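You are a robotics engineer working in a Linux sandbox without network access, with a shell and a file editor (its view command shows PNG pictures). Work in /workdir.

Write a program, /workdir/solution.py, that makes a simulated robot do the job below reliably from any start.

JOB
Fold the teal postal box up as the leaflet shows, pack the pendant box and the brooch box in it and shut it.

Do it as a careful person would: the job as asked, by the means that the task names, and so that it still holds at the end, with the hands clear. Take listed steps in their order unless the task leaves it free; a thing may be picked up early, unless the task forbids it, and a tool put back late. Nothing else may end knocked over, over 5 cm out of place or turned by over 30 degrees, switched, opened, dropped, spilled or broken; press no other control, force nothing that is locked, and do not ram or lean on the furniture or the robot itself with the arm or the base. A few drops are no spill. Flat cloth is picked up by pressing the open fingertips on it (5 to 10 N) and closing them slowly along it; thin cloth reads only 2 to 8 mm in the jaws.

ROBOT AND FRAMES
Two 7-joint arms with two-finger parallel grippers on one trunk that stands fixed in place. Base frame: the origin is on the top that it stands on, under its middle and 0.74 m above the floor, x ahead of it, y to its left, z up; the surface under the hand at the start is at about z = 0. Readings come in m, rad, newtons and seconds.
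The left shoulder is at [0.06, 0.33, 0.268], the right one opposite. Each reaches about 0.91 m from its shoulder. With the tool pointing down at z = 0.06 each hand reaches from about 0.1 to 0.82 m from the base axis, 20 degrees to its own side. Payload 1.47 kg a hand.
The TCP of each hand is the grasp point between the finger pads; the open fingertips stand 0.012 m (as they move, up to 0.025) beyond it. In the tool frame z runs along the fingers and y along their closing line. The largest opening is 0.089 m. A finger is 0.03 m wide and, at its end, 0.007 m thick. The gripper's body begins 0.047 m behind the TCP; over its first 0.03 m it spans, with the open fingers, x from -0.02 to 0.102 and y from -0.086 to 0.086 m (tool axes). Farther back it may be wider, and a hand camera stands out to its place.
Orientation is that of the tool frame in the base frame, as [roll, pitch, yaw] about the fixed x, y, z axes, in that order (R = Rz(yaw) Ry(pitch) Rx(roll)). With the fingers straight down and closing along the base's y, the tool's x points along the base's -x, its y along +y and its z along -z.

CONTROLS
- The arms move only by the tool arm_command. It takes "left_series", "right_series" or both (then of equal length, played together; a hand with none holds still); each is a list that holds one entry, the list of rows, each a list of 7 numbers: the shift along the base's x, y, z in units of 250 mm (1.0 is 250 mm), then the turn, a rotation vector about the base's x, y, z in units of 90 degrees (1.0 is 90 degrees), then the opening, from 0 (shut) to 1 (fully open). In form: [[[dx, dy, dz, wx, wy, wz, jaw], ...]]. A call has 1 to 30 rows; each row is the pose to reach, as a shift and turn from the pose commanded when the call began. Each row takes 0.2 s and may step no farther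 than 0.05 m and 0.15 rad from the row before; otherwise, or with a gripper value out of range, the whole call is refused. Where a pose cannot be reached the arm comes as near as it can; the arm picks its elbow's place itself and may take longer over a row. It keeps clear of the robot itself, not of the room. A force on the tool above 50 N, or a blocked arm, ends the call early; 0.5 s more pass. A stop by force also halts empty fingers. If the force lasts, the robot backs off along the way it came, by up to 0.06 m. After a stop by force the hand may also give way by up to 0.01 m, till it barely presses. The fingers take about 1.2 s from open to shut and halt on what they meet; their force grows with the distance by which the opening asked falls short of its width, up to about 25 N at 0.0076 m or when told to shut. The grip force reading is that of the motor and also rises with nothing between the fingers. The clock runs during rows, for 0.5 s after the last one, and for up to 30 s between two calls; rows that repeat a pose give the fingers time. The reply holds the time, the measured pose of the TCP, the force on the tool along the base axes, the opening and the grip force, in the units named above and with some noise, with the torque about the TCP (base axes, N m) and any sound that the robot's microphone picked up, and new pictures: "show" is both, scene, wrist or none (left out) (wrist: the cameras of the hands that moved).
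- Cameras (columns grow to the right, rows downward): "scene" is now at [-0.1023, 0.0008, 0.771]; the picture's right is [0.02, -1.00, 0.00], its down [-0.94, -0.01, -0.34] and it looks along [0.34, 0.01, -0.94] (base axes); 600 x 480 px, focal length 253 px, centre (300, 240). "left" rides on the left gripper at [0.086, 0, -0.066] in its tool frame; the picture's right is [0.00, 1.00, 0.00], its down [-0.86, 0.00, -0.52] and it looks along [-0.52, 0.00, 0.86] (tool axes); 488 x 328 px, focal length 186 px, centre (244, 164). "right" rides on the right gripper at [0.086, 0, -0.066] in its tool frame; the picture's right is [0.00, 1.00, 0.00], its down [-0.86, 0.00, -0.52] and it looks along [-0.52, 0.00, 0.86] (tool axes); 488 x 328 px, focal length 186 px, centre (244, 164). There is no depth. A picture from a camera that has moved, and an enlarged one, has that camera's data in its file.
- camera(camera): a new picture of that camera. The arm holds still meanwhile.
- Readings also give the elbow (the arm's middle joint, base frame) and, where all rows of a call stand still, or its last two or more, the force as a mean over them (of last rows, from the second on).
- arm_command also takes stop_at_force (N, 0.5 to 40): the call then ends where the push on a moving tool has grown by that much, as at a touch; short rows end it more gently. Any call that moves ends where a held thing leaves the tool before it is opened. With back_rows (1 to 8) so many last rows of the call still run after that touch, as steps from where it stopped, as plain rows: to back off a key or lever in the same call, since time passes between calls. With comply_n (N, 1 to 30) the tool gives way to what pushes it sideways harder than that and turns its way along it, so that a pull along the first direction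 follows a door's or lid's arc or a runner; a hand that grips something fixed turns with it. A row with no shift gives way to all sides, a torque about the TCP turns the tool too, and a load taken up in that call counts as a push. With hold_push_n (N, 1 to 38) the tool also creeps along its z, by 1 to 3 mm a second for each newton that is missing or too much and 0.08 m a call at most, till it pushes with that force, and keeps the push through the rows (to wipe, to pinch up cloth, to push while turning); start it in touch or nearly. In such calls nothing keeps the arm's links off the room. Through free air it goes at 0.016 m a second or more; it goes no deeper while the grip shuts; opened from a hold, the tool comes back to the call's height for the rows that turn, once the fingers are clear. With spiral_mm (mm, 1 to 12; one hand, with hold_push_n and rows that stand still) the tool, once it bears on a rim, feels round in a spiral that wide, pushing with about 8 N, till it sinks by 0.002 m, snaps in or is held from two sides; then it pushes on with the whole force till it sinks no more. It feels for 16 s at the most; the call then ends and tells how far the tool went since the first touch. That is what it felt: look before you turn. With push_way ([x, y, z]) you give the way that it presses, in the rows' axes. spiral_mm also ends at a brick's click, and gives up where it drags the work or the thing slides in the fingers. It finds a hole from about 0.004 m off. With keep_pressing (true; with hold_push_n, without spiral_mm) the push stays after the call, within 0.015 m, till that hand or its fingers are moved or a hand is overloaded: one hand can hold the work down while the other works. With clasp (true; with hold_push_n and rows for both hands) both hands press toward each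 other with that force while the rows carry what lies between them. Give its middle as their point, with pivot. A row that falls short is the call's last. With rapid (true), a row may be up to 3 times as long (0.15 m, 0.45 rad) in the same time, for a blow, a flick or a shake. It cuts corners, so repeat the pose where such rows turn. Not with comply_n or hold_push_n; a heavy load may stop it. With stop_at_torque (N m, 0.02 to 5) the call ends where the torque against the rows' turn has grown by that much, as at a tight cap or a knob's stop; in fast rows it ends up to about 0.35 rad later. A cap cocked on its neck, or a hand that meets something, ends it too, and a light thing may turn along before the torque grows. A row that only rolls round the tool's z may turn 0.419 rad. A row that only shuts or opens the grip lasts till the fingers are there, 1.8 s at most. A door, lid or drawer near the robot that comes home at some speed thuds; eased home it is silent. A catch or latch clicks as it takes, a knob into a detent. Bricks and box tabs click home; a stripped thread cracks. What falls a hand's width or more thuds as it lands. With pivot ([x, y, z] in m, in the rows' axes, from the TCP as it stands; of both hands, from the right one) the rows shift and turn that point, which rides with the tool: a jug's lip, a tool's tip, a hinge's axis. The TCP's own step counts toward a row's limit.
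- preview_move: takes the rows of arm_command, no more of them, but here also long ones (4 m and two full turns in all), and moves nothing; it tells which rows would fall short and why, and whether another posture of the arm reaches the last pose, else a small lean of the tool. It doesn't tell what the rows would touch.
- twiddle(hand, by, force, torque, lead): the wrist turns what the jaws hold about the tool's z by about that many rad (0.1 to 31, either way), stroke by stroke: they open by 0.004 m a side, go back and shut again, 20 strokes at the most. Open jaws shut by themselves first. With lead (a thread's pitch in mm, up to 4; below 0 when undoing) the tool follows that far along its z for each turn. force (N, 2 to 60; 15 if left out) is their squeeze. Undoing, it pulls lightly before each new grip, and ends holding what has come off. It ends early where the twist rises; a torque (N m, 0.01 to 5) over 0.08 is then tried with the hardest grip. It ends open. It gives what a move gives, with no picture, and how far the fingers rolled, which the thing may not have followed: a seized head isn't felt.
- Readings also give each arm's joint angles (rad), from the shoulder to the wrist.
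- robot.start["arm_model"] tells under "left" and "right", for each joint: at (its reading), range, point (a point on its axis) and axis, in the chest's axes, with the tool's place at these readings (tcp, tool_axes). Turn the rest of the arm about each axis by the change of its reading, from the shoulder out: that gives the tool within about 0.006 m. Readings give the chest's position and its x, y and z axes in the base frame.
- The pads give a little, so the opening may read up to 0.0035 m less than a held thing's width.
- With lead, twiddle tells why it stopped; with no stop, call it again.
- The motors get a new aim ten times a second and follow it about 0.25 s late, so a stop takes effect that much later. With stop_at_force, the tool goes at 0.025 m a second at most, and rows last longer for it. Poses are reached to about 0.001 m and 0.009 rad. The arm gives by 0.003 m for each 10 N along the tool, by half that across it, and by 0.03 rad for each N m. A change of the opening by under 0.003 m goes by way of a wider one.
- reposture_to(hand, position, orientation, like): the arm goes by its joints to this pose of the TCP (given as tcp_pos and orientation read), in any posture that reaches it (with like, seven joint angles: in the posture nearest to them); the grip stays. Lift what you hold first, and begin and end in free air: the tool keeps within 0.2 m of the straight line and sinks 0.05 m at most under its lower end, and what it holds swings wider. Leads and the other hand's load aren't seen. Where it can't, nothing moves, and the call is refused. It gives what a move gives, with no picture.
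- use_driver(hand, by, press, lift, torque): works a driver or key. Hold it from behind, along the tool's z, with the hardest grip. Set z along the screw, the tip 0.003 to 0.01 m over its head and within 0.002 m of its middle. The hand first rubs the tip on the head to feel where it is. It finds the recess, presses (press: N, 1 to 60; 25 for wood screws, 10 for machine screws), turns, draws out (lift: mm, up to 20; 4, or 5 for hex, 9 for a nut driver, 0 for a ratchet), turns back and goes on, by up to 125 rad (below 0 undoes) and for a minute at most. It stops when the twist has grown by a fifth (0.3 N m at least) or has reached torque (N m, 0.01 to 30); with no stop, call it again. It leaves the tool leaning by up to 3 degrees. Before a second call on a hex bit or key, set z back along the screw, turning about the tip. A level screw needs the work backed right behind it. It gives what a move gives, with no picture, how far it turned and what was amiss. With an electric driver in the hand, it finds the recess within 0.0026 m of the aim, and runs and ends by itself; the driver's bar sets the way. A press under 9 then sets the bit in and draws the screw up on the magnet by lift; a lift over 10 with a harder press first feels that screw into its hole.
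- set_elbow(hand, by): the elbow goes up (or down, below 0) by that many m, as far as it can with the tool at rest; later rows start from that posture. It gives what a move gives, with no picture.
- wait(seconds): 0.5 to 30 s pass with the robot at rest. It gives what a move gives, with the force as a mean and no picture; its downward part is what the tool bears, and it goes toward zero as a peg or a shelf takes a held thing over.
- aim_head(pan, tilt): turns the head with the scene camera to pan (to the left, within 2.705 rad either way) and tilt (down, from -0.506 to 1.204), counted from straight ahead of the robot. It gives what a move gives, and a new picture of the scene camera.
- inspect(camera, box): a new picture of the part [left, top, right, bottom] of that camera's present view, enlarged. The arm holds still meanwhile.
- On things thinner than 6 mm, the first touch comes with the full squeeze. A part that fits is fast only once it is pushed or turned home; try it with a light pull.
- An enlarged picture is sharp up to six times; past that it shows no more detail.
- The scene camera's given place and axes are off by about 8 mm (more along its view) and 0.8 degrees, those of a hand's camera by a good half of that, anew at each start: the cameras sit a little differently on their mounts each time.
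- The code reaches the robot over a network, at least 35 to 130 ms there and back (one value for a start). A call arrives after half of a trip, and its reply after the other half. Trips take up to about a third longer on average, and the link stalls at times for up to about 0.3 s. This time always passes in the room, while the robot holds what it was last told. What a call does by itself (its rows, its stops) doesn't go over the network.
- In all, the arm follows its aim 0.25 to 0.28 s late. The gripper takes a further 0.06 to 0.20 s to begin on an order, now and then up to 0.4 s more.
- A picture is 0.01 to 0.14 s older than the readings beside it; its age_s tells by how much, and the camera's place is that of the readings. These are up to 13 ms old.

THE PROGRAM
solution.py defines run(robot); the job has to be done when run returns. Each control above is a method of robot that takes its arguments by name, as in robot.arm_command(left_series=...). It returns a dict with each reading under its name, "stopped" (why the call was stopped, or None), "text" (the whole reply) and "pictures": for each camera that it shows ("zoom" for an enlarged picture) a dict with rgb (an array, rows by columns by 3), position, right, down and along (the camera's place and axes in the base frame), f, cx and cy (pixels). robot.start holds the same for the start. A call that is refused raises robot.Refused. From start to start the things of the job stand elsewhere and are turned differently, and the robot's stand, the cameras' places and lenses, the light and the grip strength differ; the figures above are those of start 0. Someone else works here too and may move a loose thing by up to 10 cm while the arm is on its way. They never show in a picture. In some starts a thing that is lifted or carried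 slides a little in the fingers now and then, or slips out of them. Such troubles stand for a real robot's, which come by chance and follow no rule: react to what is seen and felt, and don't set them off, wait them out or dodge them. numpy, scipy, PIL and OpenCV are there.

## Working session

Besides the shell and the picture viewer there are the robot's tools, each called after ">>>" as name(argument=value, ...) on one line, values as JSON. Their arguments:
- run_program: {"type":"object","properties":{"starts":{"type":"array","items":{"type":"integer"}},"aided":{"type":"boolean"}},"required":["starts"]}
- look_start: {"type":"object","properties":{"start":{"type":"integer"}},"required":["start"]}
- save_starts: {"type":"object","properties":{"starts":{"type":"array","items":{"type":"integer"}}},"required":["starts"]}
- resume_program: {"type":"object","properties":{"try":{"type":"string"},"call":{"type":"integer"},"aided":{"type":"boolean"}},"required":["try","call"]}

Start 0 reads:
time: 0.0
left_tcp_pos: [0.44, 0.1437, 0.2441]
left_orientation: [3.141, 0.0, 3.142]
left_force: [0.4, -0.1, 0.2]
left_ft_torque: [0.0, -0.02, 0.0]
left_gripper_width: 0.0891
left_finger_force: 0.0
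left_joint angles: [1.34, -0.246, -0.819, 2.166, -0.195, 1.152, -2.524]
left_elbow: [0.0901, 0.373, 0.5605]
right_tcp_pos: [0.4334, -0.2358, 0.2538]
right_orientation: [-3.141, 0.0, -3.141]
right_force: [-0.5, 0.8, 0.2]
right_ft_torque: [0.0, -0.01, -0.03]
right_gripper_width: 0.0889
right_finger_force: 0.0
right_joint angles: [1.367, -0.562, -0.939, 2.25, -0.464, 1.279, -2.491]
right_elbow: [0.0754, -0.4651, 0.5321]
chest position: [-0.0, -0.0001, 0.268]
chest axes: [[1.0, 0.0004, 0.0], [-0.0004, 1.0, 0.0], [0.0, 0.0, 1.0]]
head pan, tilt: [0.016, 1.223]
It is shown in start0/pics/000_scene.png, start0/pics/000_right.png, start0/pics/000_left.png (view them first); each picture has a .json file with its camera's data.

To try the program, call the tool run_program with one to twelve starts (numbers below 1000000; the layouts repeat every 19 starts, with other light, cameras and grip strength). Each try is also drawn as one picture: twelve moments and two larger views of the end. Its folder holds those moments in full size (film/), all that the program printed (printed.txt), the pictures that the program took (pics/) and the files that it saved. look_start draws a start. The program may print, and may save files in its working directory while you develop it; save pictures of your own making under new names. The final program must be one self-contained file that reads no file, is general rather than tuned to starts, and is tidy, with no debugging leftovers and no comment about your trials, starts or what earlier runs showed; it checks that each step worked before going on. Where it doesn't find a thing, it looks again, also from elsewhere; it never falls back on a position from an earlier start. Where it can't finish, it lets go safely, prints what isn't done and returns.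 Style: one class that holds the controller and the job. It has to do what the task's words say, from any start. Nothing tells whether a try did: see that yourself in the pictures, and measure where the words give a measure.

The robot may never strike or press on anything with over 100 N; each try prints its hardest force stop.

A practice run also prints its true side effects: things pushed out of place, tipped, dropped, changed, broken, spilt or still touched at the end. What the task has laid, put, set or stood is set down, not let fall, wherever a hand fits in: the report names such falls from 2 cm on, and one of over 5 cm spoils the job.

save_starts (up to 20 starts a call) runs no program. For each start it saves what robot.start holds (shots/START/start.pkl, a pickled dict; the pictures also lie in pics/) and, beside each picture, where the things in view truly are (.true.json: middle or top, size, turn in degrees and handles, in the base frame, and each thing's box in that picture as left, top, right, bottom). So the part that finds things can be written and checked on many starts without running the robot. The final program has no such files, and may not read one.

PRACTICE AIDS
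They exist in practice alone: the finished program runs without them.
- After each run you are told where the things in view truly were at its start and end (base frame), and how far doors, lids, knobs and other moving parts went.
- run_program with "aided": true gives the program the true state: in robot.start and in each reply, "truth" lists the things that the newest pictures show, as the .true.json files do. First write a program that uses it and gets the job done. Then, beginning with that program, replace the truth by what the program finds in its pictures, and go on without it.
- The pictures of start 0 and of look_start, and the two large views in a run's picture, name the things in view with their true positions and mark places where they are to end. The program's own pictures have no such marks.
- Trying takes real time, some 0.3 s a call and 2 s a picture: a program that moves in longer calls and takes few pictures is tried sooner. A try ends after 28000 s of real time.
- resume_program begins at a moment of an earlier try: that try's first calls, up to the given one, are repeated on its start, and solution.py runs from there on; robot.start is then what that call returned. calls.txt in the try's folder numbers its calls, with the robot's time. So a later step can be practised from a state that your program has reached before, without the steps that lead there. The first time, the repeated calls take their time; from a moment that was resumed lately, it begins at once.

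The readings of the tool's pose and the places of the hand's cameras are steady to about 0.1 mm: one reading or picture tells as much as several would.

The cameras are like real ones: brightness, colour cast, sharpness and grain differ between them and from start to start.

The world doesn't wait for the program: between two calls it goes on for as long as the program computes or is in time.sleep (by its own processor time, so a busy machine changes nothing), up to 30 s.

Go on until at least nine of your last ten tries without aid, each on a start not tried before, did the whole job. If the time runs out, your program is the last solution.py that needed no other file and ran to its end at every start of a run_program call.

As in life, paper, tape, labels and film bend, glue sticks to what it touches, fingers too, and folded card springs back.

```bash
cd /workdir; ls -laR . | head -50; cat start0/pics/*.json; nproc; free -g; python3 --version
```

```text
.:
total 16
drwxr-xr-x  4 agent agent 4096 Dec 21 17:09 .
drwxr-xr-x 22 root  root  4096 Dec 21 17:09 ..
drwxr-xr-x  2 agent agent 4096 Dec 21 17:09 pics
drwxr-xr-x  3 agent agent 4096 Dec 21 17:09 start0

./pics:
total 8
drwxr-xr-x 2 agent agent 4096 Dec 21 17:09 .
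drwxr-xr-x 4 agent agent 4096 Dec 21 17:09 ..

./start0:
total 12
drwxr-xr-x 3 agent agent 4096 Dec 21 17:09 .
drwxr-xr-x 4 agent agent 4096 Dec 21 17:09 ..
drwxr-xr-x 2 agent agent 4096 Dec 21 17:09 pics

./start0/pics:
total 784
drwxr-xr-x 2 agent agent   4096 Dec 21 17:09 .
drwxr-xr-x 3 agent agent   4096 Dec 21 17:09 ..
-rw-r--r-- 1 agent agent    194 Jan  1  1970 000_left.json
-rw-r--r-- 1 agent agent 201001 Jan  1  1970 000_left.png
-rw-r--r-- 1 agent agent    196 Jan  1  1970 000_right.json
-rw-r--r-- 1 agent agent 203576 Jan  1  1970 000_right.png
-rw-r--r-- 1 agent agent    198 Jan  1  1970 000_scene.json
-rw-r--r-- 1 agent agent 369237 Jan  1  1970 000_scene.png
{"position": [0.3529, 0.1443, 0.309], "right": [0.0003, 1.0, 0.0007], "down": [0.8559, -0.0007, 0.5171], "along": [0.5171, 0.0005, -0.8559], "f": 186.2, "cx": 244.0, "cy": 164.0, "age_s": 0.043}{"position": [0.3472, -0.2353, 0.3192], "right": [0.0003, 1.0, 0.0007], "down": [0.8559, -0.0005, 0.5172], "along": [0.5172, 0.0004, -0.8559], "f": 186.2, "cx": 244.0, "cy": 164.0, "age_s": 0.038}{"position": [-0.1023, 0.0008, 0.771], "right": [0.0153, -0.9999, 0.0], "down": [-0.9401, -0.0144, -0.3406], "along": [0.3406, 0.0052, -0.9402], "f": 253.0, "cx": 300.0, "cy": 240.0, "age_s": 0.026}2
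               total        used        free      shared  buff/cache   available
Mem:               3           0           3           0           0           3
Swap:              0           0           0
Python 3.13.15
```

View /workdir/start0/pics/000_scene.png

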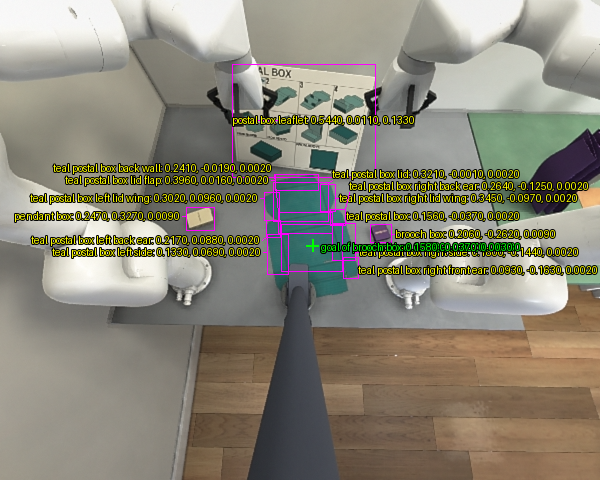

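View /workdir/start0/pics/000_right.png

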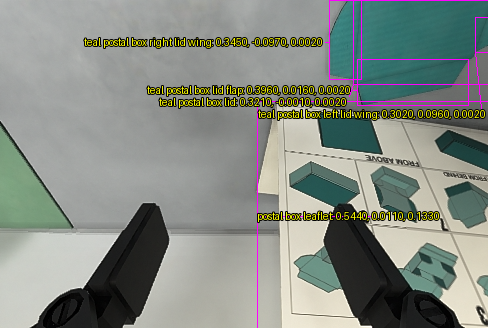

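View /workdir/start0/pics/000_left.png

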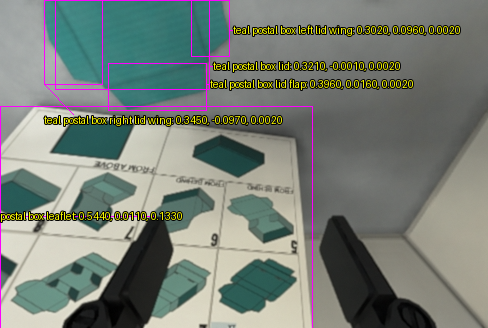

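>>> save_starts(starts=[0,1,2,3,4,5,6,7,8,9,10,11,12,13,14,15,16,17,18])

```text
shots/0: start.pkl, pics/000_scene.true.json, pics/000_right.true.json, pics/000_left.true.json
shots/1: start.pkl, pics/000_scene.true.json, pics/000_right.true.json, pics/000_left.true.json
shots/2: start.pkl, pics/000_scene.true.json, pics/000_right.true.json, pics/000_left.true.json
shots/3: start.pkl, pics/000_scene.true.json, pics/000_right.true.json, pics/000_left.true.json
shots/4: start.pkl, pics/000_scene.true.json, pics/000_right.true.json, pics/000_left.true.json
shots/5: start.pkl, pics/000_scene.true.json, pics/000_right.true.json, pics/000_left.true.json
shots/6: start.pkl, pics/000_scene.true.json, pics/000_right.true.json, pics/000_left.true.json
shots/7: start.pkl, pics/000_scene.true.json, pics/000_right.true.json, pics/000_left.true.json
shots/8: start.pkl, pics/000_scene.true.json, pics/000_right.true.json, pics/000_left.true.json
shots/9: start.pkl, pics/000_scene.true.json, pics/000_right.true.json, pics/000_left.true.json
shots/10: start.pkl, pics/000_scene.true.json, pics/000_right.true.json, pics/000_left.true.json
shots/11: start.pkl, pics/000_scene.true.json, pics/000_right.true.json, pics/000_left.true.json
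shots/12: start.pkl, pics/000_scene.true.json, pics/000_right.true.json, pics/000_left.true.json
shots/13: start.pkl, pics/000_scene.true.json, pics/000_right.true.json, pics/000_left.true.json
shots/14: start.pkl, pics/000_scene.true.json, pics/000_right.true.json, pics/000_left.true.json
start 15: the simulator could not run this start; take another
shots/16: start.pkl, pics/000_scene.true.json, pics/000_right.true.json, pics/000_left.true.json
shots/17: start.pkl, pics/000_scene.true.json, pics/000_right.true.json, pics/000_left.true.json
shots/18: start.pkl, pics/000_scene.true.json, pics/000_right.true.json, pics/000_left.true.json
```

>>> look_start(start=1)

```text
time: 0.0
left_tcp_pos: [0.4531, 0.3277, 0.2714]
left_orientation: [3.142, 0.0, -3.141]
left_force: [0.5, -0.7, 0.0]
left_ft_torque: [-0.01, 0.04, 0.0]
left_gripper_width: 0.0889
left_finger_force: 0.2
left_joint angles: [-1.0, -0.461, 0.853, 2.192, 0.356, 1.283, 2.834]
left_elbow: [0.0411, 0.2246, 0.5468]
right_tcp_pos: [0.3836, -0.0795, 0.3339]
right_orientation: [3.142, 0.0, 3.142]
right_force: [0.5, -0.4, -0.3]
right_ft_torque: [0.01, -0.01, 0.02]
right_gripper_width: 0.0889
right_finger_force: 0.0
right_joint angles: [0.759, -0.239, -0.089, 1.986, -0.021, 1.393, -2.464]
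right_elbow: [0.0471, -0.3484, 0.5638]
chest position: [0.0001, 0.0001, 0.2677]
chest axes: [[1.0, -0.0002, 0.0], [0.0002, 1.0, 0.0], [0.0, 0.0, 1.0]]
head pan, tilt: [0.209, 1.251]
pictures: runs/002_start1/pics/000_scene.png, runs/002_start1/pics/000_right.png, runs/002_start1/pics/000_left.png
```

```bash
cd /workdir; ls shots/0 shots/0/pics; cat shots/0/pics/000_scene.true.json; python3 -c "
import pickle
d=pickle.load(open('shots/0/start.pkl','rb'))
for k,v in d.items():
    if k!='pictures': print(k, v)
"; pip list 2>/dev/null
```

```text
shots/0:
pics
start.pkl

shots/0/pics:
000_left.json
000_left.png
000_left.true.json
000_right.json
000_right.png
000_right.true.json
000_scene.json
000_scene.png
000_scene.true.json
{"time_s": 0.0, "things": [{"name": "teal postal box", "centre": [0.156, -0.037, 0.002], "size": [0.173, 0.128, 0.003], "yaw": -78.0, "tilt": 0, "foot_top_z": [0.0, 0.003], "box": [281, 224, 342, 271]}, {"name": "pendant box", "centre": [0.247, 0.327, 0.009], "size": [0.052, 0.078, 0.018], "yaw": -158.0, "tilt": 0, "foot_top_z": [0.0, 0.018], "box": [186, 207, 214, 230]}, {"name": "teal postal box inside", "top": [0.158, -0.037, 0.003], "size": [0.146, 0.091], "yaw": -78.0}, {"name": "brooch box", "centre": [0.206, -0.262, 0.009], "size": [0.05, 0.05, 0.018], "yaw": -75.0, "tilt": 0, "foot_top_z": [0.0, 0.018], "box": [370, 224, 391, 242]}, {"name": "postal box leaflet", "centre": [0.544, 0.011, 0.133], "size": [0.42, 0.193, 0.265], "yaw": -98.0, "tilt": 0, "foot_top_z": [0.0, 0.265], "box": [232, 64, 375, 177]}, {"name": "teal postal box lid flap", "centre": [0.396, 0.016, 0.002], "handles": [[0.406, 0.018, 0.002]], "moves": "turns", "axis": [0.22, -0.98, 0.0], "pivot": [0.378, 0.012, 0.002], "now": 0.0, "shut_open": [90.0, 0.0], "box": [275, 174,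 318, 190]}, {"name": "teal postal box left lid wing", "centre": [0.302, 0.096, 0.002], "handles": [[0.309, 0.11, 0.002]], "moves": "turns", "axis": [0.98, 0.22, 0.0], "pivot": [0.303, 0.079, 0.002], "now": 0.0, "shut_open": [90.0, 0.0], "box": [264, 192, 279, 220]}, {"name": "teal postal box right lid wing", "centre": [0.345, -0.097, 0.002], "handles": [[0.357, -0.107, 0.002]], "moves": "turns", "axis": [-0.98, -0.22, 0.0], "pivot": [0.338, -0.081, 0.002], "now": 0.0, "shut_open": [90.0, 0.0], "box": [320, 184, 335, 211]}, {"name": "teal postal box lid", "centre": [0.321, -0.001, 0.002], "moves": "turns", "axis": [0.22, -0.98, 0.0], "pivot": [0.263, -0.014, 0.002], "now": -0.0, "shut_open": [90.0, 0.0], "box": [273, 182, 328, 221]}, {"name": "teal postal box right back ear", "centre": [0.264, -0.125, 0.002], "handles": [[0.282, -0.117, 0.002]], "moves": "turns", "axis": [0.22, -0.98, 0.0], "pivot": [0.239, -0.131, 0.002], "now": 0.0, "shut_open": [90.0, 0.0], "box": [330, 209, 345, 225]}, {"name": "teal postal box left back ear", "centre": [0.217, 0.088, 0.002], "handles": [[0.237, 0.083, 0.002]], "moves": "turns", "axis": [0.22, -0.98, 0.0], "pivot": [0.192, 0.083, 0.002], "now": 0.0, "shut_open": [90.0, 0.0], "box": [266, 220, 280, 237]}, {"name": "teal postal box back wall", "centre": [0.241, -0.019, 0.002], "moves": "turns", "axis": [0.22, -0.98, 0.0], "pivot": [0.219, -0.023, 0.002], "now": -0.0, "shut_open": [90.0, 0.0], "box": [278, 212, 332, 233]}, {"name": "teal postal box right side", "centre": [0.18, -0.144, 0.002], "moves": "turns", "axis": [-0.98, -0.22, 0.0], "pivot": [0.175, -0.122, 0.002], "now": 0.0, "shut_open": [90.0, 0.0], "box": [332, 223, 355, 260]}, {"name": "teal postal box left side", "centre": [0.133, 0.069, 0.002], "moves": "turns", "axis": [0.98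, 0.22, 0.0], "pivot": [0.138, 0.047, 0.002], "now": 0.0, "shut_open": [90.0, 0.0], "box": [267, 234, 288, 274]}, {"name": "teal postal box right front ear", "centre": [0.093, -0.163, 0.002], "handles": [[0.07, -0.164, 0.002]], "moves": "turns", "axis": [-0.22, 0.98, 0.0], "pivot": [0.121, -0.158, 0.002], "now": -0.0, "shut_open": [90.0, 0.0], "box": [343, 257, 358, 278]}]}stopped None
text time: 0.0
left_tcp_pos: [0.44, 0.1437, 0.2441]
left_orientation: [3.141, 0.0, 3.142]
left_force: [0.4, -0.1, 0.2]
left_ft_torque: [0.0, -0.02, 0.0]
left_gripper_width: 0.0891
left_finger_force: 0.0
left_joint angles: [1.34, -0.246, -0.819, 2.166, -0.195, 1.152, -2.524]
left_elbow: [0.0901, 0.373, 0.5605]
right_tcp_pos: [0.4334, -0.2358, 0.2538]
right_orientation: [-3.141, 0.0, -3.141]
right_force: [-0.5, 0.8, 0.2]
right_ft_torque: [0.0, -0.01, -0.03]
right_gripper_width: 0.0889
right_finger_force: 0.0
right_joint angles: [1.367, -0.562, -0.939, 2.25, -0.464, 1.279, -2.491]
right_elbow: [0.0754, -0.4651, 0.5321]
chest position: [-0.0, -0.0001, 0.268]
chest axes: [[1.0, 0.0004, 0.0], [-0.0004, 1.0, 0.0], [0.0, 0.0, 1.0]]
head pan, tilt: [0.016, 1.223]
time 0.0
left_tcp_pos [0.44, 0.1437, 0.2441]
left_orientation [3.141, 0.0, 3.142]
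left_force [0.4, -0.1, 0.2]
left_ft_torque [0.0, -0.02, 0.0]
left_gripper_width 0.0891
left_finger_force 0.0
left_joint angles [1.34, -0.246, -0.819, 2.166, -0.195, 1.152, -2.524]
left_elbow [0.0901, 0.373, 0.5605]
right_tcp_pos [0.4334, -0.2358, 0.2538]
right_orientation [-3.141, 0.0, -3.141]
right_force [-0.5, 0.8, 0.2]
right_ft_torque [0.0, -0.01, -0.03]
right_gripper_width 0.0889
right_finger_force 0.0
right_joint angles [1.367, -0.562, -0.939, 2.25, -0.464, 1.279, -2.491]
right_elbow [0.0754, -0.4651, 0.5321]
chest position [-0.0, -0.0001, 0.268]
chest axes [[1.0, 0.0004, 0.0], [-0.0004, 1.0, 0.0], [0.0, 0.0, 1.0]]
head pan, tilt [0.016, 1.223]
arm_model {'left': {'at': [1.34024, -0.24539, -0.81856, 2.16665, -0.1953, 1.15174, -2.52392], 'range': [[-3.05433, 3.05433], [-2.02458, 2.05949], [-3.05433, 3.05433], [-0.05236, 3.15905], [-3.05433, 3.05433], [-1.65806, 3.10669], [-3.05433, 3.05433]], 'point': [[0.06, 0.33, 0.0], [0.06, 0.33, 0.0], [0.0437, 0.3993, 0.2843], [0.089, 0.3742, 0.293], [0.3781, 0.1874, 0.223], [0.3781, 0.1874, 0.223], [0.44, 0.1434, 0.126]], 'axis': [[0.0, 0.0, -1.0], [0.9736, 0.2284, 0.0], [0.0555, -0.2365, -0.9701], [0.5034, 0.8457, -0.1774], [-0.7448, 0.5287, 0.4071], [0.5789, 0.8154, 0.0], [0.0001, 0.0, 1.0]], 'slides': [False, False, False, False, False, False, False], 'tcp': [0.44, 0.1435, -0.0238], 'tool_axes': [[-1.0, -0.0004, 0.0001], [-0.0004, 1.0, 0.0], [-0.0001, 0.0, -1.0]]}, 'right': {'at': [1.36694, -0.5613, -0.93899, 2.2499, -0.46496, 1.2795, -2.48989], 'range': [[-3.05433, 3.05433], [-2.02458, 2.05949], [-3.05433, 3.05433], [-0.05236, 3.15905], [-3.05433, 3.05433], [-1.65806, 3.10669], [-3.05433, 3.05433]], 'point': [[0.06, -0.33, 0.0], [0.06, -0.33, 0.0], [0.0284, -0.4827, 0.2481], [0.0752, -0.4656, 0.2646], [0.3729, -0.282, 0.2326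], [0.3729, -0.282, 0.2326], [0.4333, -0.2359, 0.1356]], 'axis': [[0.0, 0.0, 1.0], [-0.9793, 0.2024, 0.0], [-0.1077, -0.5213, 0.8466], [-0.4401, 0.7886, 0.4295], [0.7613, 0.5813, -0.2872], [-0.6069, 0.7948, 0.0], [0.0001, 0.0001, -1.0]], 'slides': [False, False, False, False, False, False, False], 'tcp': [0.4333, -0.2359, -0.0142], 'tool_axes': [[-1.0, -0.0004, -0.0001], [-0.0004, 1.0, 0.0001], [0.0001, 0.0001, -1.0]]}}
```

View /workdir/runs/002_start1/pics/000_scene.png

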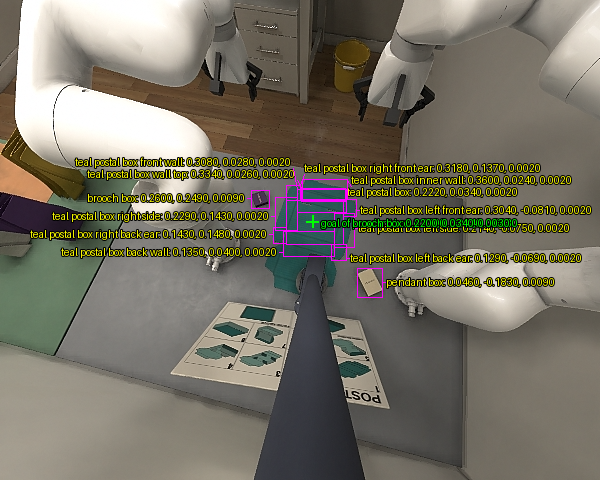

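```bash
cd /workdir; cat > mosaic.py <<'E'
import pickle, json, glob, numpy as np
from PIL import Image, ImageDraw
ids=[i for i in range(19) if i!=15]
for part in range(2):
    M=Image.new('RGB',(1800,1440))
    for k,i in enumerate(ids[part*9:part*9+9]):
        d=pickle.load(open(f'shots/{i}/start.pkl','rb'))
        im=Image.fromarray(d['pictures']['scene']['rgb']); ImageDraw.Draw(im).text((5,5),str(i),fill='red')
        M.paste(im,(k%3*600,k//3*480))
    M.save(f'pics/mosaic{part}.png')
for i in ids:
    T={}
    for f in glob.glob(f'shots/{i}/pics/*.true.json'):
        for t in json.load(open(f))['things']: T[t['name']]=t
    print(i)
    for n in T:
        if 'moves' not in T[n]: print('   ',n,T[n].get('centre',T[n].get('top')),T[n]['size'],T[n]['yaw'])
E
python3 mosaic.py
```

```text
0
    teal postal box [0.156, -0.037, 0.002] [0.173, 0.128, 0.003] -78.0
    pendant box [0.247, 0.327, 0.009] [0.052, 0.078, 0.018] -158.0
    teal postal box inside [0.158, -0.037, 0.003] [0.146, 0.091] -78.0
    brooch box [0.206, -0.262, 0.009] [0.05, 0.05, 0.018] -75.0
    postal box leaflet [0.544, 0.011, 0.133] [0.42, 0.193, 0.265] -98.0
1
    teal postal box [0.222, 0.034, 0.002] [0.173, 0.128, 0.003] 86.0
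    pendant box [0.046, -0.183, 0.009] [0.052, 0.078, 0.018] -55.0
    teal postal box inside [0.22, 0.034, 0.003] [0.146, 0.091] 86.0
    brooch box [0.26, 0.249, 0.009] [0.05, 0.05, 0.018] 34.0
2
    teal postal box [0.146, 0.003, 0.002] [0.173, 0.128, 0.003] -87.0
    pendant box [0.139, 0.24, 0.009] [0.052, 0.078, 0.018] -75.0
    teal postal box inside [0.147, 0.003, 0.003] [0.146, 0.091] -87.0
    brooch box [0.175, -0.277, 0.009] [0.05, 0.05, 0.018] 39.0
    postal box leaflet [0.547, -0.034, 0.133] [0.42, 0.193, 0.265] -76.0
3
    teal postal box [0.236, 0.256, 0.002] [0.173, 0.128, 0.003] -149.0
    pendant box [0.47, 0.318, 0.009] [0.052, 0.078, 0.018] 102.0
    teal postal box inside [0.236, 0.255, 0.003] [0.146, 0.091] -149.0
    brooch box [0.077, 0.084, 0.009] [0.05, 0.05, 0.018] 82.0
    postal box leaflet [0.498, -0.056, 0.133] [0.42, 0.193, 0.265] -149.0
4
    teal postal box [0.184, -0.001, 0.002] [0.173, 0.128, 0.003] 81.0
    pendant box [0.2, -0.292, 0.009] [0.052, 0.078, 0.018] 168.0
    teal postal box inside [0.182, -0.001, 0.003] [0.146, 0.091] 81.0
    brooch box [0.102, 0.219, 0.009] [0.05, 0.05, 0.018] 59.0
5
    teal postal box [0.14, 0.089, 0.002] [0.173, 0.128, 0.003] -80.0
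    pendant box [0.26, 0.307, 0.009] [0.052, 0.078, 0.018] -58.0
    teal postal box inside [0.142, 0.089, 0.003] [0.146, 0.091] -80.0
    brooch box [0.054, -0.207, 0.009] [0.05, 0.05, 0.018] 90.0
    postal box leaflet [0.537, 0.116, 0.133] [0.42, 0.193, 0.265] -83.0
6
    teal postal box [0.257, 0.312, 0.002] [0.173, 0.128, 0.003] -145.0
    pendant box [0.481, 0.516, 0.009] [0.052, 0.078, 0.018] 93.0
    teal postal box inside [0.258, 0.311, 0.003] [0.146, 0.091] -145.0
    brooch box [0.203, 0.004, 0.009] [0.05, 0.05, 0.018] 125.0
    postal box leaflet [0.499, 0.026, 0.133] [0.42, 0.193, 0.265] -144.0
7
    teal postal box [0.168, -0.034, 0.002] [0.173, 0.128, 0.003] 109.0
    pendant box [0.167, -0.241, 0.009] [0.052, 0.078, 0.018] 100.0
    teal postal box inside [0.167, -0.035, 0.003] [0.146, 0.091] 109.0
    brooch box [0.251, 0.182, 0.009] [0.05, 0.05, 0.018] -153.0
8
    teal postal box [0.137, 0.015, 0.002] [0.173, 0.128, 0.003] 91.0
    pendant box [0.259, -0.191, 0.009] [0.052, 0.078, 0.018] 3.0
    teal postal box inside [0.135, 0.015, 0.003] [0.146, 0.091] 91.0
    brooch box [0.22, 0.236, 0.009] [0.05, 0.05, 0.018] -8.0
9
    teal postal box [0.099, 0.164, 0.002] [0.173, 0.128, 0.003] -114.0
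    pendant box [0.216, 0.43, 0.009] [0.052, 0.078, 0.018] -101.0
    teal postal box inside [0.101, 0.163, 0.003] [0.146, 0.091] -114.0
    brooch box [0.092, -0.136, 0.009] [0.05, 0.05, 0.018] 133.0
    postal box leaflet [0.5, 0.141, 0.133] [0.42, 0.193, 0.265] -83.0
10
    teal postal box [0.179, -0.018, 0.002] [0.173, 0.128, 0.003] 76.0
    pendant box [0.135, -0.214, 0.009] [0.052, 0.078, 0.018] -114.0
    teal postal box inside [0.177, -0.017, 0.003] [0.146, 0.091] 76.0
    brooch box [0.196, 0.263, 0.009] [0.05, 0.05, 0.018] 97.0
11
    teal postal box [0.256, 0.156, 0.002] [0.173, 0.128, 0.003] -14.0
    pendant box [0.187, -0.265, 0.009] [0.052, 0.078, 0.018] 161.0
    teal postal box inside [0.257, 0.158, 0.003] [0.146, 0.091] -14.0
    brooch box [0.012, 0.202, 0.009] [0.05, 0.05, 0.018] 109.0
12
    teal postal box [0.191, -0.025, 0.002] [0.173, 0.128, 0.003] 78.0
    pendant box [0.259, -0.233, 0.009] [0.052, 0.078, 0.018] -169.0
    teal postal box inside [0.19, -0.025, 0.003] [0.146, 0.091] 78.0
    brooch box [0.243, 0.183, 0.009] [0.05, 0.05, 0.018] 29.0
13
    teal postal box [0.193, -0.014, 0.002] [0.173, 0.128, 0.003] 117.0
    pendant box [0.266, -0.277, 0.009] [0.052, 0.078, 0.018] 63.0
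    teal postal box inside [0.192, -0.015, 0.003] [0.146, 0.091] 117.0
    brooch box [0.085, 0.215, 0.009] [0.05, 0.05, 0.018] -108.0
14
    teal postal box [0.236, 0.261, 0.002] [0.173, 0.128, 0.003] -154.0
    pendant box [0.492, 0.265, 0.009] [0.052, 0.078, 0.018] 66.0
    teal postal box inside [0.237, 0.259, 0.003] [0.146, 0.091] -154.0
    brooch box [0.118, -0.009, 0.009] [0.05, 0.05, 0.018] -78.0
    postal box leaflet [0.516, -0.048, 0.133] [0.42, 0.193, 0.265] -140.0
16
    teal postal box [0.16, 0.007, 0.002] [0.173, 0.128, 0.003] -86.0
    pendant box [0.159, 0.235, 0.009] [0.052, 0.078, 0.018] 171.0
    teal postal box inside [0.161, 0.008, 0.003] [0.146, 0.091] -86.0
    brooch box [0.346, -0.213, 0.009] [0.05, 0.05, 0.018] 143.0
    postal box leaflet [0.549, 0.012, 0.133] [0.42, 0.193, 0.265] -100.0
17
    teal postal box [0.237, 0.085, 0.002] [0.173, 0.128, 0.003] 86.0
    pendant box [0.043, -0.206, 0.009] [0.052, 0.078, 0.018] 168.0
    teal postal box inside [0.235, 0.085, 0.003] [0.146, 0.091] 86.0
    brooch box [0.2, 0.361, 0.009] [0.05, 0.05, 0.018] 67.0
18
    teal postal box [0.188, -0.045, 0.002] [0.173, 0.128, 0.003] 101.0
    pendant box [0.24, -0.261, 0.009] [0.052, 0.078, 0.018] -153.0
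    teal postal box inside [0.186, -0.045, 0.003] [0.146, 0.091] 101.0
    brooch box [0.301, 0.28, 0.009] [0.05, 0.05, 0.018] 22.0
```

View /workdir/pics/mosaic0.png

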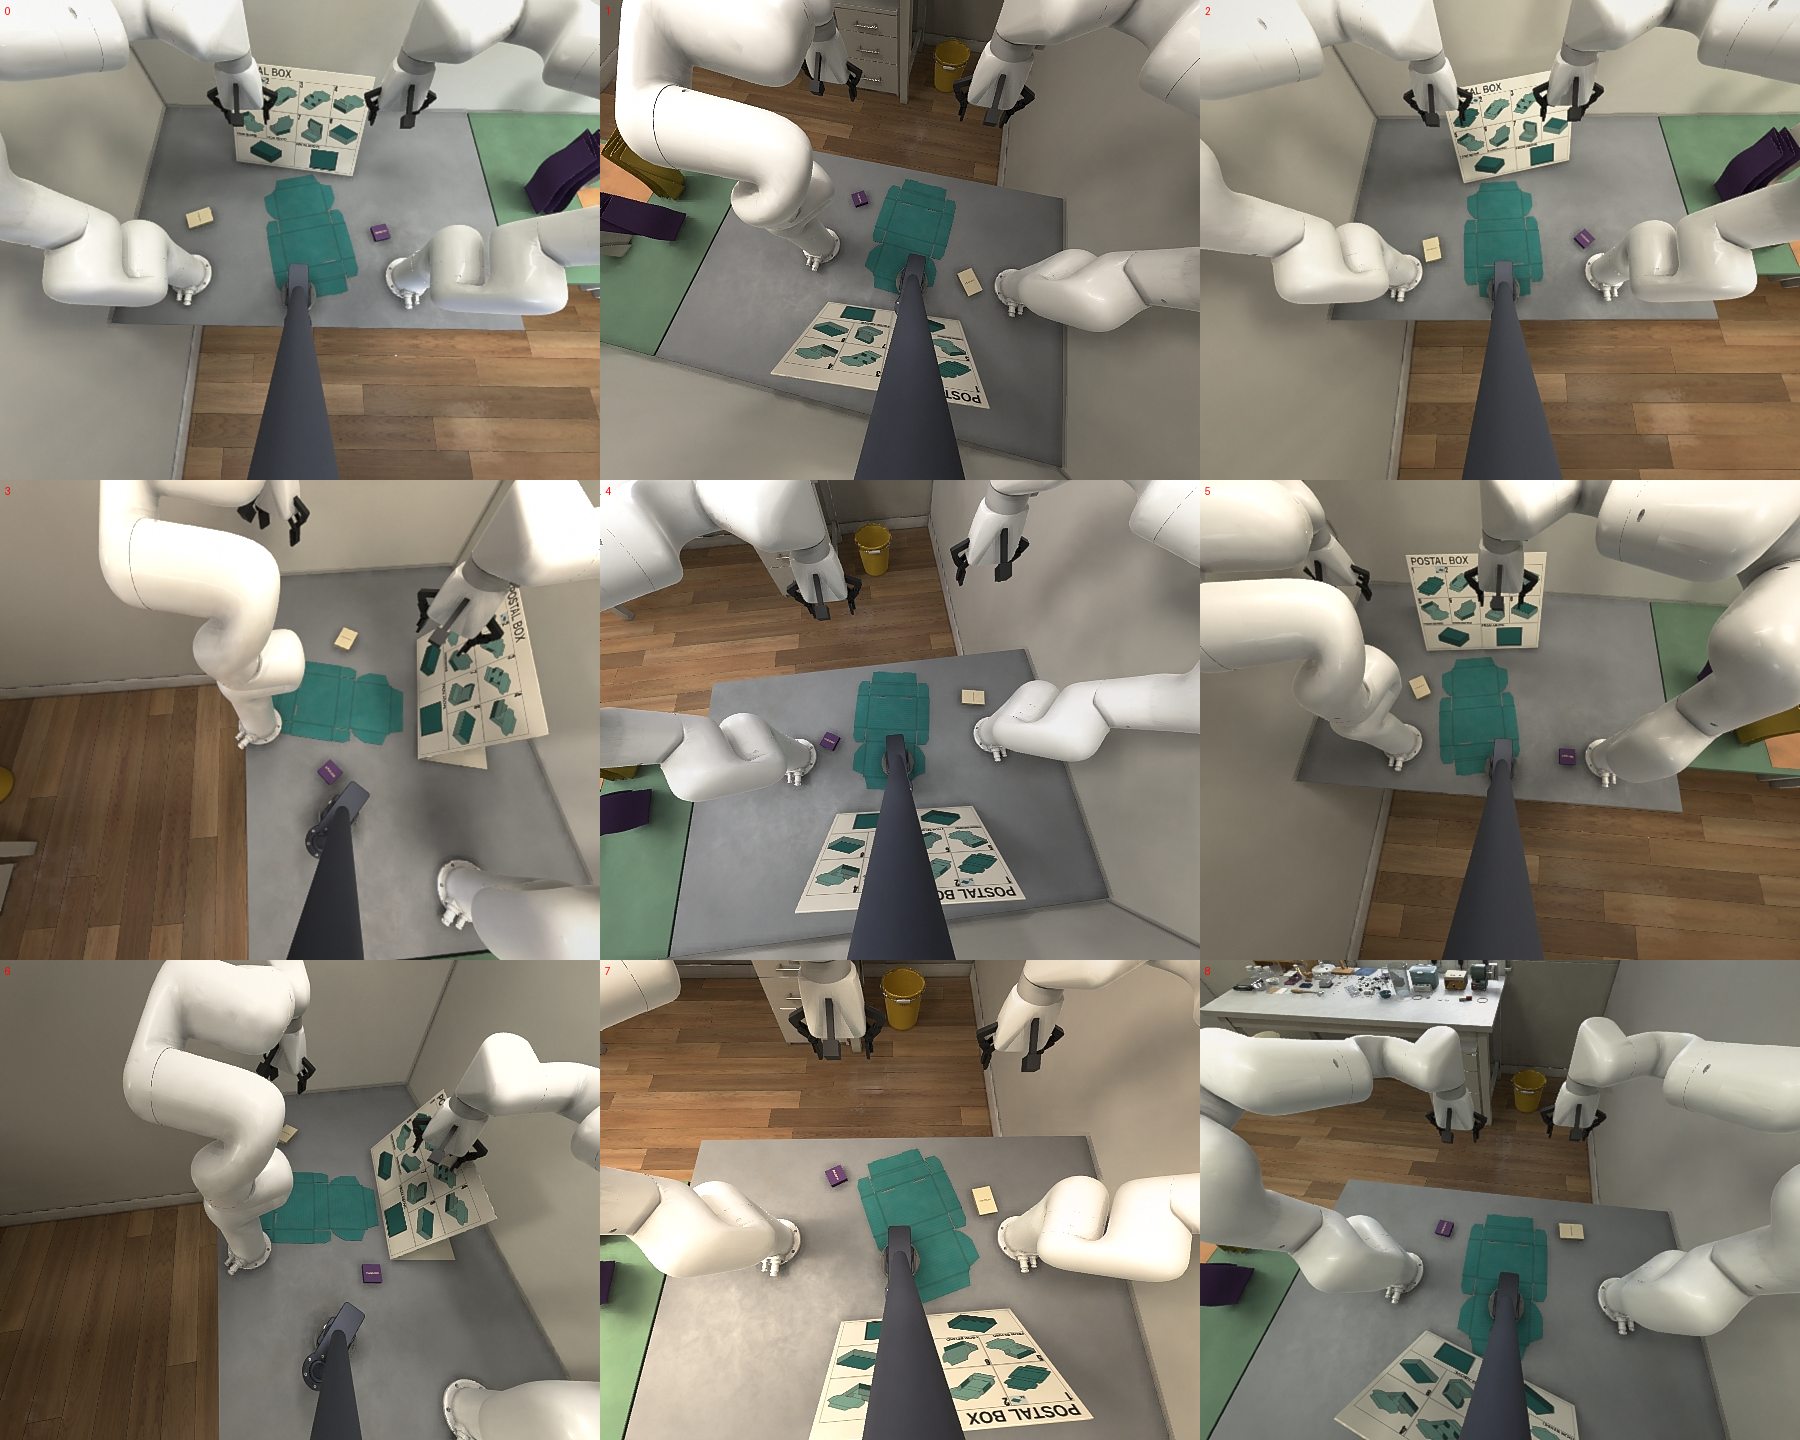

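View /workdir/pics/mosaic1.png

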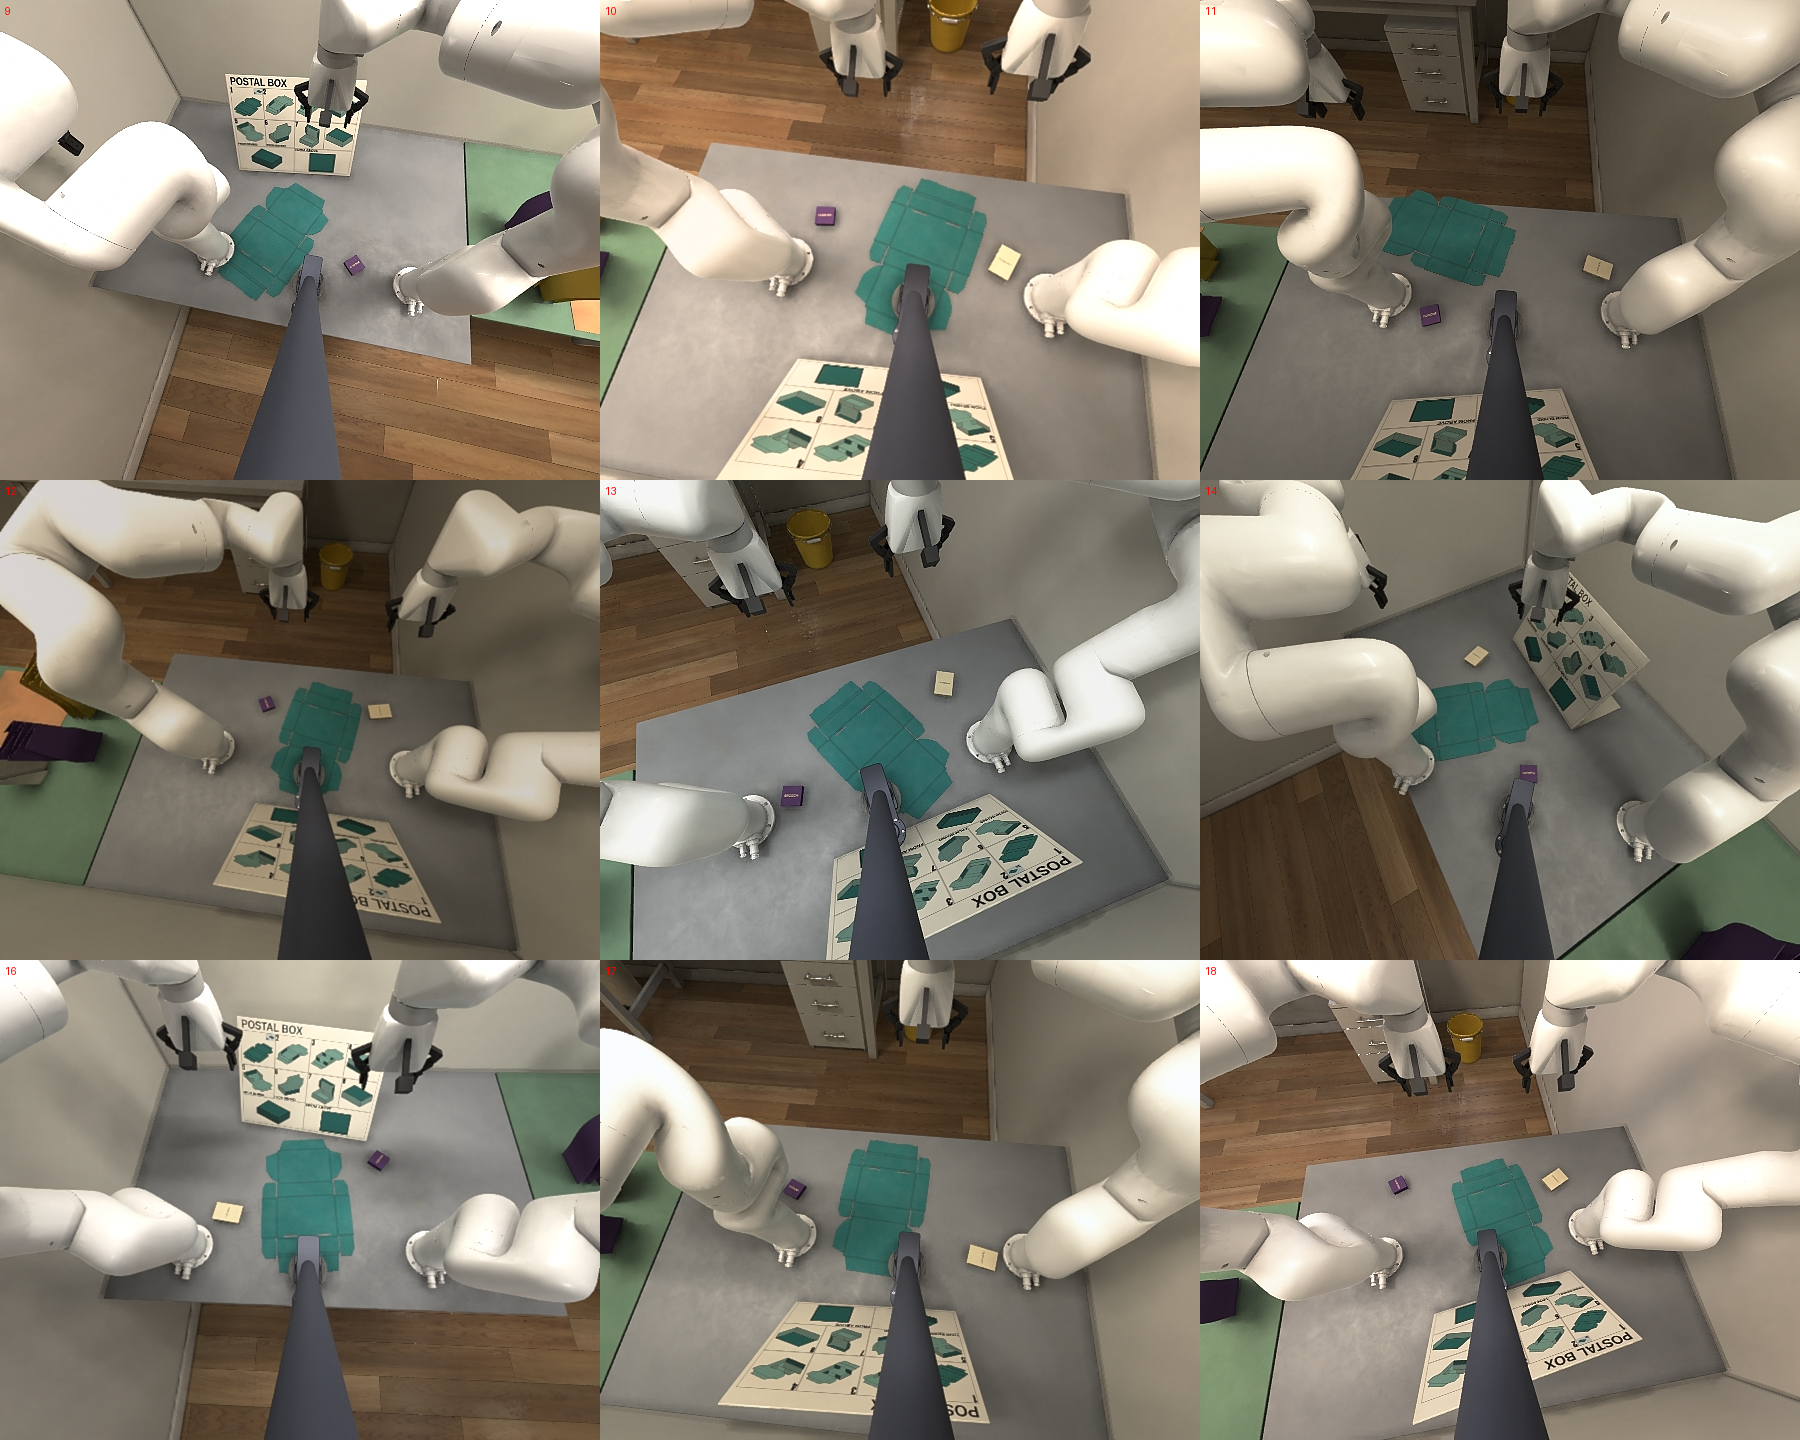

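```bash
cd /workdir; cat > solution.py <<'E'
import numpy as np, pickle
from PIL import Image
def run(robot):
    print(robot.start.get('truth'))
    # move hands aside
    n=8
    L=[[0,0.2/0.25*(i+1)/n,0,0,0,0,1] for i in range(n)]
    R=[[0,-0.15/0.25*(i+1)/n,0,0,0,0,1] for i in range(n)]
    r=robot.arm_command(left_series=[L],right_series=[R],show='both')
    print(r['text'])
    for box in ([225,55,385,183],[232,70,312,134],[296,70,376,134],[232,110,312,174],[296,110,376,174],[235,170,395,298],[255,230,355,310]):
        r=robot.inspect(camera='scene',box=box)
        print(r['text']); print({k:(v.shape if k=='rgb' else v) for k,v in r['pictures']['zoom'].items()})
E
```

```text
(no output)
```

>>> run_program(starts=[0], aided=true)

```text
start 0: the program ran to its end; ended at 3 s after 8 calls; force stops 0; side effects: none; picture: runs/003_start0/film.png
truly, at the start (base frame, m): teal postal box middle [0.156, -0.037, 0.002], turned -78.0 degrees; pendant box middle [0.247, 0.327, 0.009], turned -158.0 degrees; teal postal box inside top [0.158, -0.037, 0.003], turned -78.0 degrees; brooch box middle [0.206, -0.262, 0.009], turned -75.0 degrees; postal box leaflet middle [0.544, 0.011, 0.133], turned -98.0 degrees; teal postal box lid flap middle [0.396, 0.016, 0.002], turned to 0.0 degrees (shut 90.0, open 0.0); teal postal box left lid wing middle [0.302, 0.096, 0.002], turned to 0.0 degrees (shut 90.0, open 0.0); teal postal box right lid wing middle [0.345, -0.097, 0.002], turned to 0.0 degrees (shut 90.0, open 0.0); teal postal box lid middle [0.321, -0.001, 0.002], turned to -0.0 degrees (shut 90.0, open 0.0); teal postal box right back ear middle [0.264, -0.125, 0.002], turned to 0.0 degrees (shut 90.0, open 0.0); teal postal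 box left back ear middle [0.217, 0.088, 0.002], turned to 0.0 degrees (shut 90.0, open 0.0); teal postal box back wall middle [0.241, -0.019, 0.002], turned to -0.0 degrees (shut 90.0, open 0.0); teal postal box right side middle [0.18, -0.144, 0.002], turned to 0.0 degrees (shut 90.0, open 0.0); teal postal box left side middle [0.133, 0.069, 0.002], turned to 0.0 degrees (shut 90.0, open 0.0); teal postal box right front ear middle [0.093, -0.163, 0.002], turned to -0.0 degrees (shut 90.0, open 0.0)
truly, at the end (base frame, m): teal postal box middle [0.156, -0.037, 0.002], turned -78.0 degrees; pendant box middle [0.247, 0.327, 0.009], turned -158.0 degrees; teal postal box inside top [0.158, -0.037, 0.003], turned -78.0 degrees; brooch box middle [0.206, -0.262, 0.009], turned -75.0 degrees; postal box leaflet middle [0.544, 0.011, 0.133], turned -98.0 degrees; teal postal box left lid wing middle [0.302, 0.096, 0.002], turned to 0.0 degrees (shut 90.0, open 0.0); teal postal box lid flap middle [0.396, 0.016, 0.002], turned to 0.0 degrees (shut 90.0, open 0.0); teal postal box right lid wing middle [0.345, -0.097, 0.002], turned to 0.0 degrees (shut 90.0, open 0.0); teal postal box right back ear middle [0.264, -0.125, 0.002], turned to 0.0 degrees (shut 90.0, open 0.0); teal postal box left back ear middle [0.217, 0.088, 0.002], turned to 0.0 degrees (shut 90.0, open 0.0); teal postal box lid middle [0.321, -0.001, 0.002], turned to -0.0 degrees (shut 90.0, open 0.0); teal postal box right side middle [0.18, -0.144, 0.002], turned to 0.0 degrees (shut 90.0, open 0.0); teal postal box back wall middle [0.241, -0.019, 0.002], turned to -0.0 degrees (shut 90.0, open 0.0); teal postal box left side middle [0.133, 0.069, 0.002], turned to 0.0 degrees (shut 90.0,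 open 0.0)
truly, parts that move: teal postal box lid flap turns from 90 (shut) to 0 (open) degrees: 0 at the start, 0 to 0 on the way, 0 at the end; teal postal box left lid wing turns from 90 (shut) to 0 (open) degrees: 0 at the start, 0 to 0 on the way, 0 at the end; teal postal box right lid wing turns from 90 (shut) to 0 (open) degrees: 0 at the start, 0 to 0 on the way, 0 at the end; teal postal box lid turns from 90 (shut) to 0 (open) degrees: -0 at the start, -0 to -0 on the way, -0 at the end; teal postal box right back ear turns from 90 (shut) to 0 (open) degrees: 0 at the start, 0 to 0 on the way, 0 at the end; teal postal box left back ear turns from 90 (shut) to 0 (open) degrees: 0 at the start, 0 to 0 on the way, 0 at the end; teal postal box back wall turns from 90 (shut) to 0 (open) degrees: -0 at the start, -0 to -0 on the way, -0 at the end; teal postal box right side turns from 90 (shut) to 0 (open) degrees: 0 at the start, 0 to 0 on the way, 0 at the end
bout the tool's z of: [6.109, -0.873]
the left forearm leant on something, up to 25 N
chest position: [-0.0, -0.0001, 0.268]
chest axes: [[1.0, 0.0, 0.0], [0.0, 1.0, 0.0], [0.0, 0.0, 1.0]]
head pan, tilt: [0.016, 1.223]
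stops so far: 1
stopped in row 6 (left hand): the arm was blocked (forearm on something outside); the commanded pose is now the measured one
3.75 times; it has an f, cx and cy of its own
{'position': array([-0.1023,  0.0009,  0.771 ]), 'right': array([ 0.015 , -0.9999,  0.    ]), 'down': array([-0.9401, -0.0141, -0.3406]), 'along': array([ 0.3406,  0.0051, -0.9402]), 'f': 948.9, 'cx': 281.2, 'cy': 693.8, 'age_s': 0.055, 'rgb': (480, 600, 3)}
7.50 times; it has an f, cx and cy of its own
{'position': array([-0.1023,  0.0009,  0.771 ]), 'right': array([ 0.015 , -0.9999,  0.    ]), 'down': array([-0.9401, -0.0141, -0.3406]), 'along': array([ 0.3406,  0.0051, -0.9402]), 'f': 1897.8, 'cx': 510.0, 'cy': 1275.0, 'age_s': 0.024, 'rgb': (480, 600, 3)}
7.50 times; it has an f, cx and cy of its own
{'position': array([-0.1023,  0.0009,  0.771 ]), 'right': array([ 0.015 , -0.9999,  0.    ]), 'down': array([-0.9401, -0.0141, -0.3406]), 'along': array([ 0.3406,  0.0051, -0.9402]), 'f': 1897.8, 'cx': 30.0, 'cy': 1275.0, 'age_s': 0.038, 'rgb': (480, 600, 3)}
7.50 times; it has an f, cx and cy of its own
{'position': array([-0.1023,  0.0009,  0.771 ]), 'right': array([ 0.015 , -0.9999,  0.    ]), 'down': array([-0.9401, -0.0141, -0.3406]), 'along': array([ 0.3406,  0.0051, -0.9402]), 'f': 1897.8, 'cx': 510.0, 'cy': 975.0, 'age_s': 0.031, 'rgb': (480, 600, 3)}
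7.50 times; it has an f, cx and cy of its own
{'position': array([-0.1023,  0.0009,  0.771 ]), 'right': array([ 0.015 , -0.9999,  0.    ]), 'down': array([-0.9401, -0.0141, -0.3406]), 'along': array([ 0.3406,  0.0051, -0.9402]), 'f': 1897.8, 'cx': 30.0, 'cy': 975.0, 'age_s': 0.034, 'rgb': (480, 600, 3)}
3.75 times; it has an f, cx and cy of its own
{'position': array([-0.1023,  0.0009,  0.771 ]), 'right': array([ 0.015 , -0.9999,  0.    ]), 'down': array([-0.9401, -0.0141, -0.3406]), 'along': array([ 0.3406,  0.0051, -0.9402]), 'f': 948.9, 'cx': 243.8, 'cy': 262.5, 'age_s': 0.028, 'rgb': (480, 600, 3)}
6.00 times; it has an f, cx and cy of its own
{'position': array([-0.1023,  0.0009,  0.771 ]), 'right': array([ 0.015 , -0.9999,  0.    ]), 'down': array([-0.9401, -0.0141, -0.3406]), 'along': array([ 0.3406,  0.0051, -0.9402]), 'f': 1518.3, 'cx': 270.0, 'cy': 60.0, 'age_s': 0.031, 'rgb': (480, 600, 3)}
```

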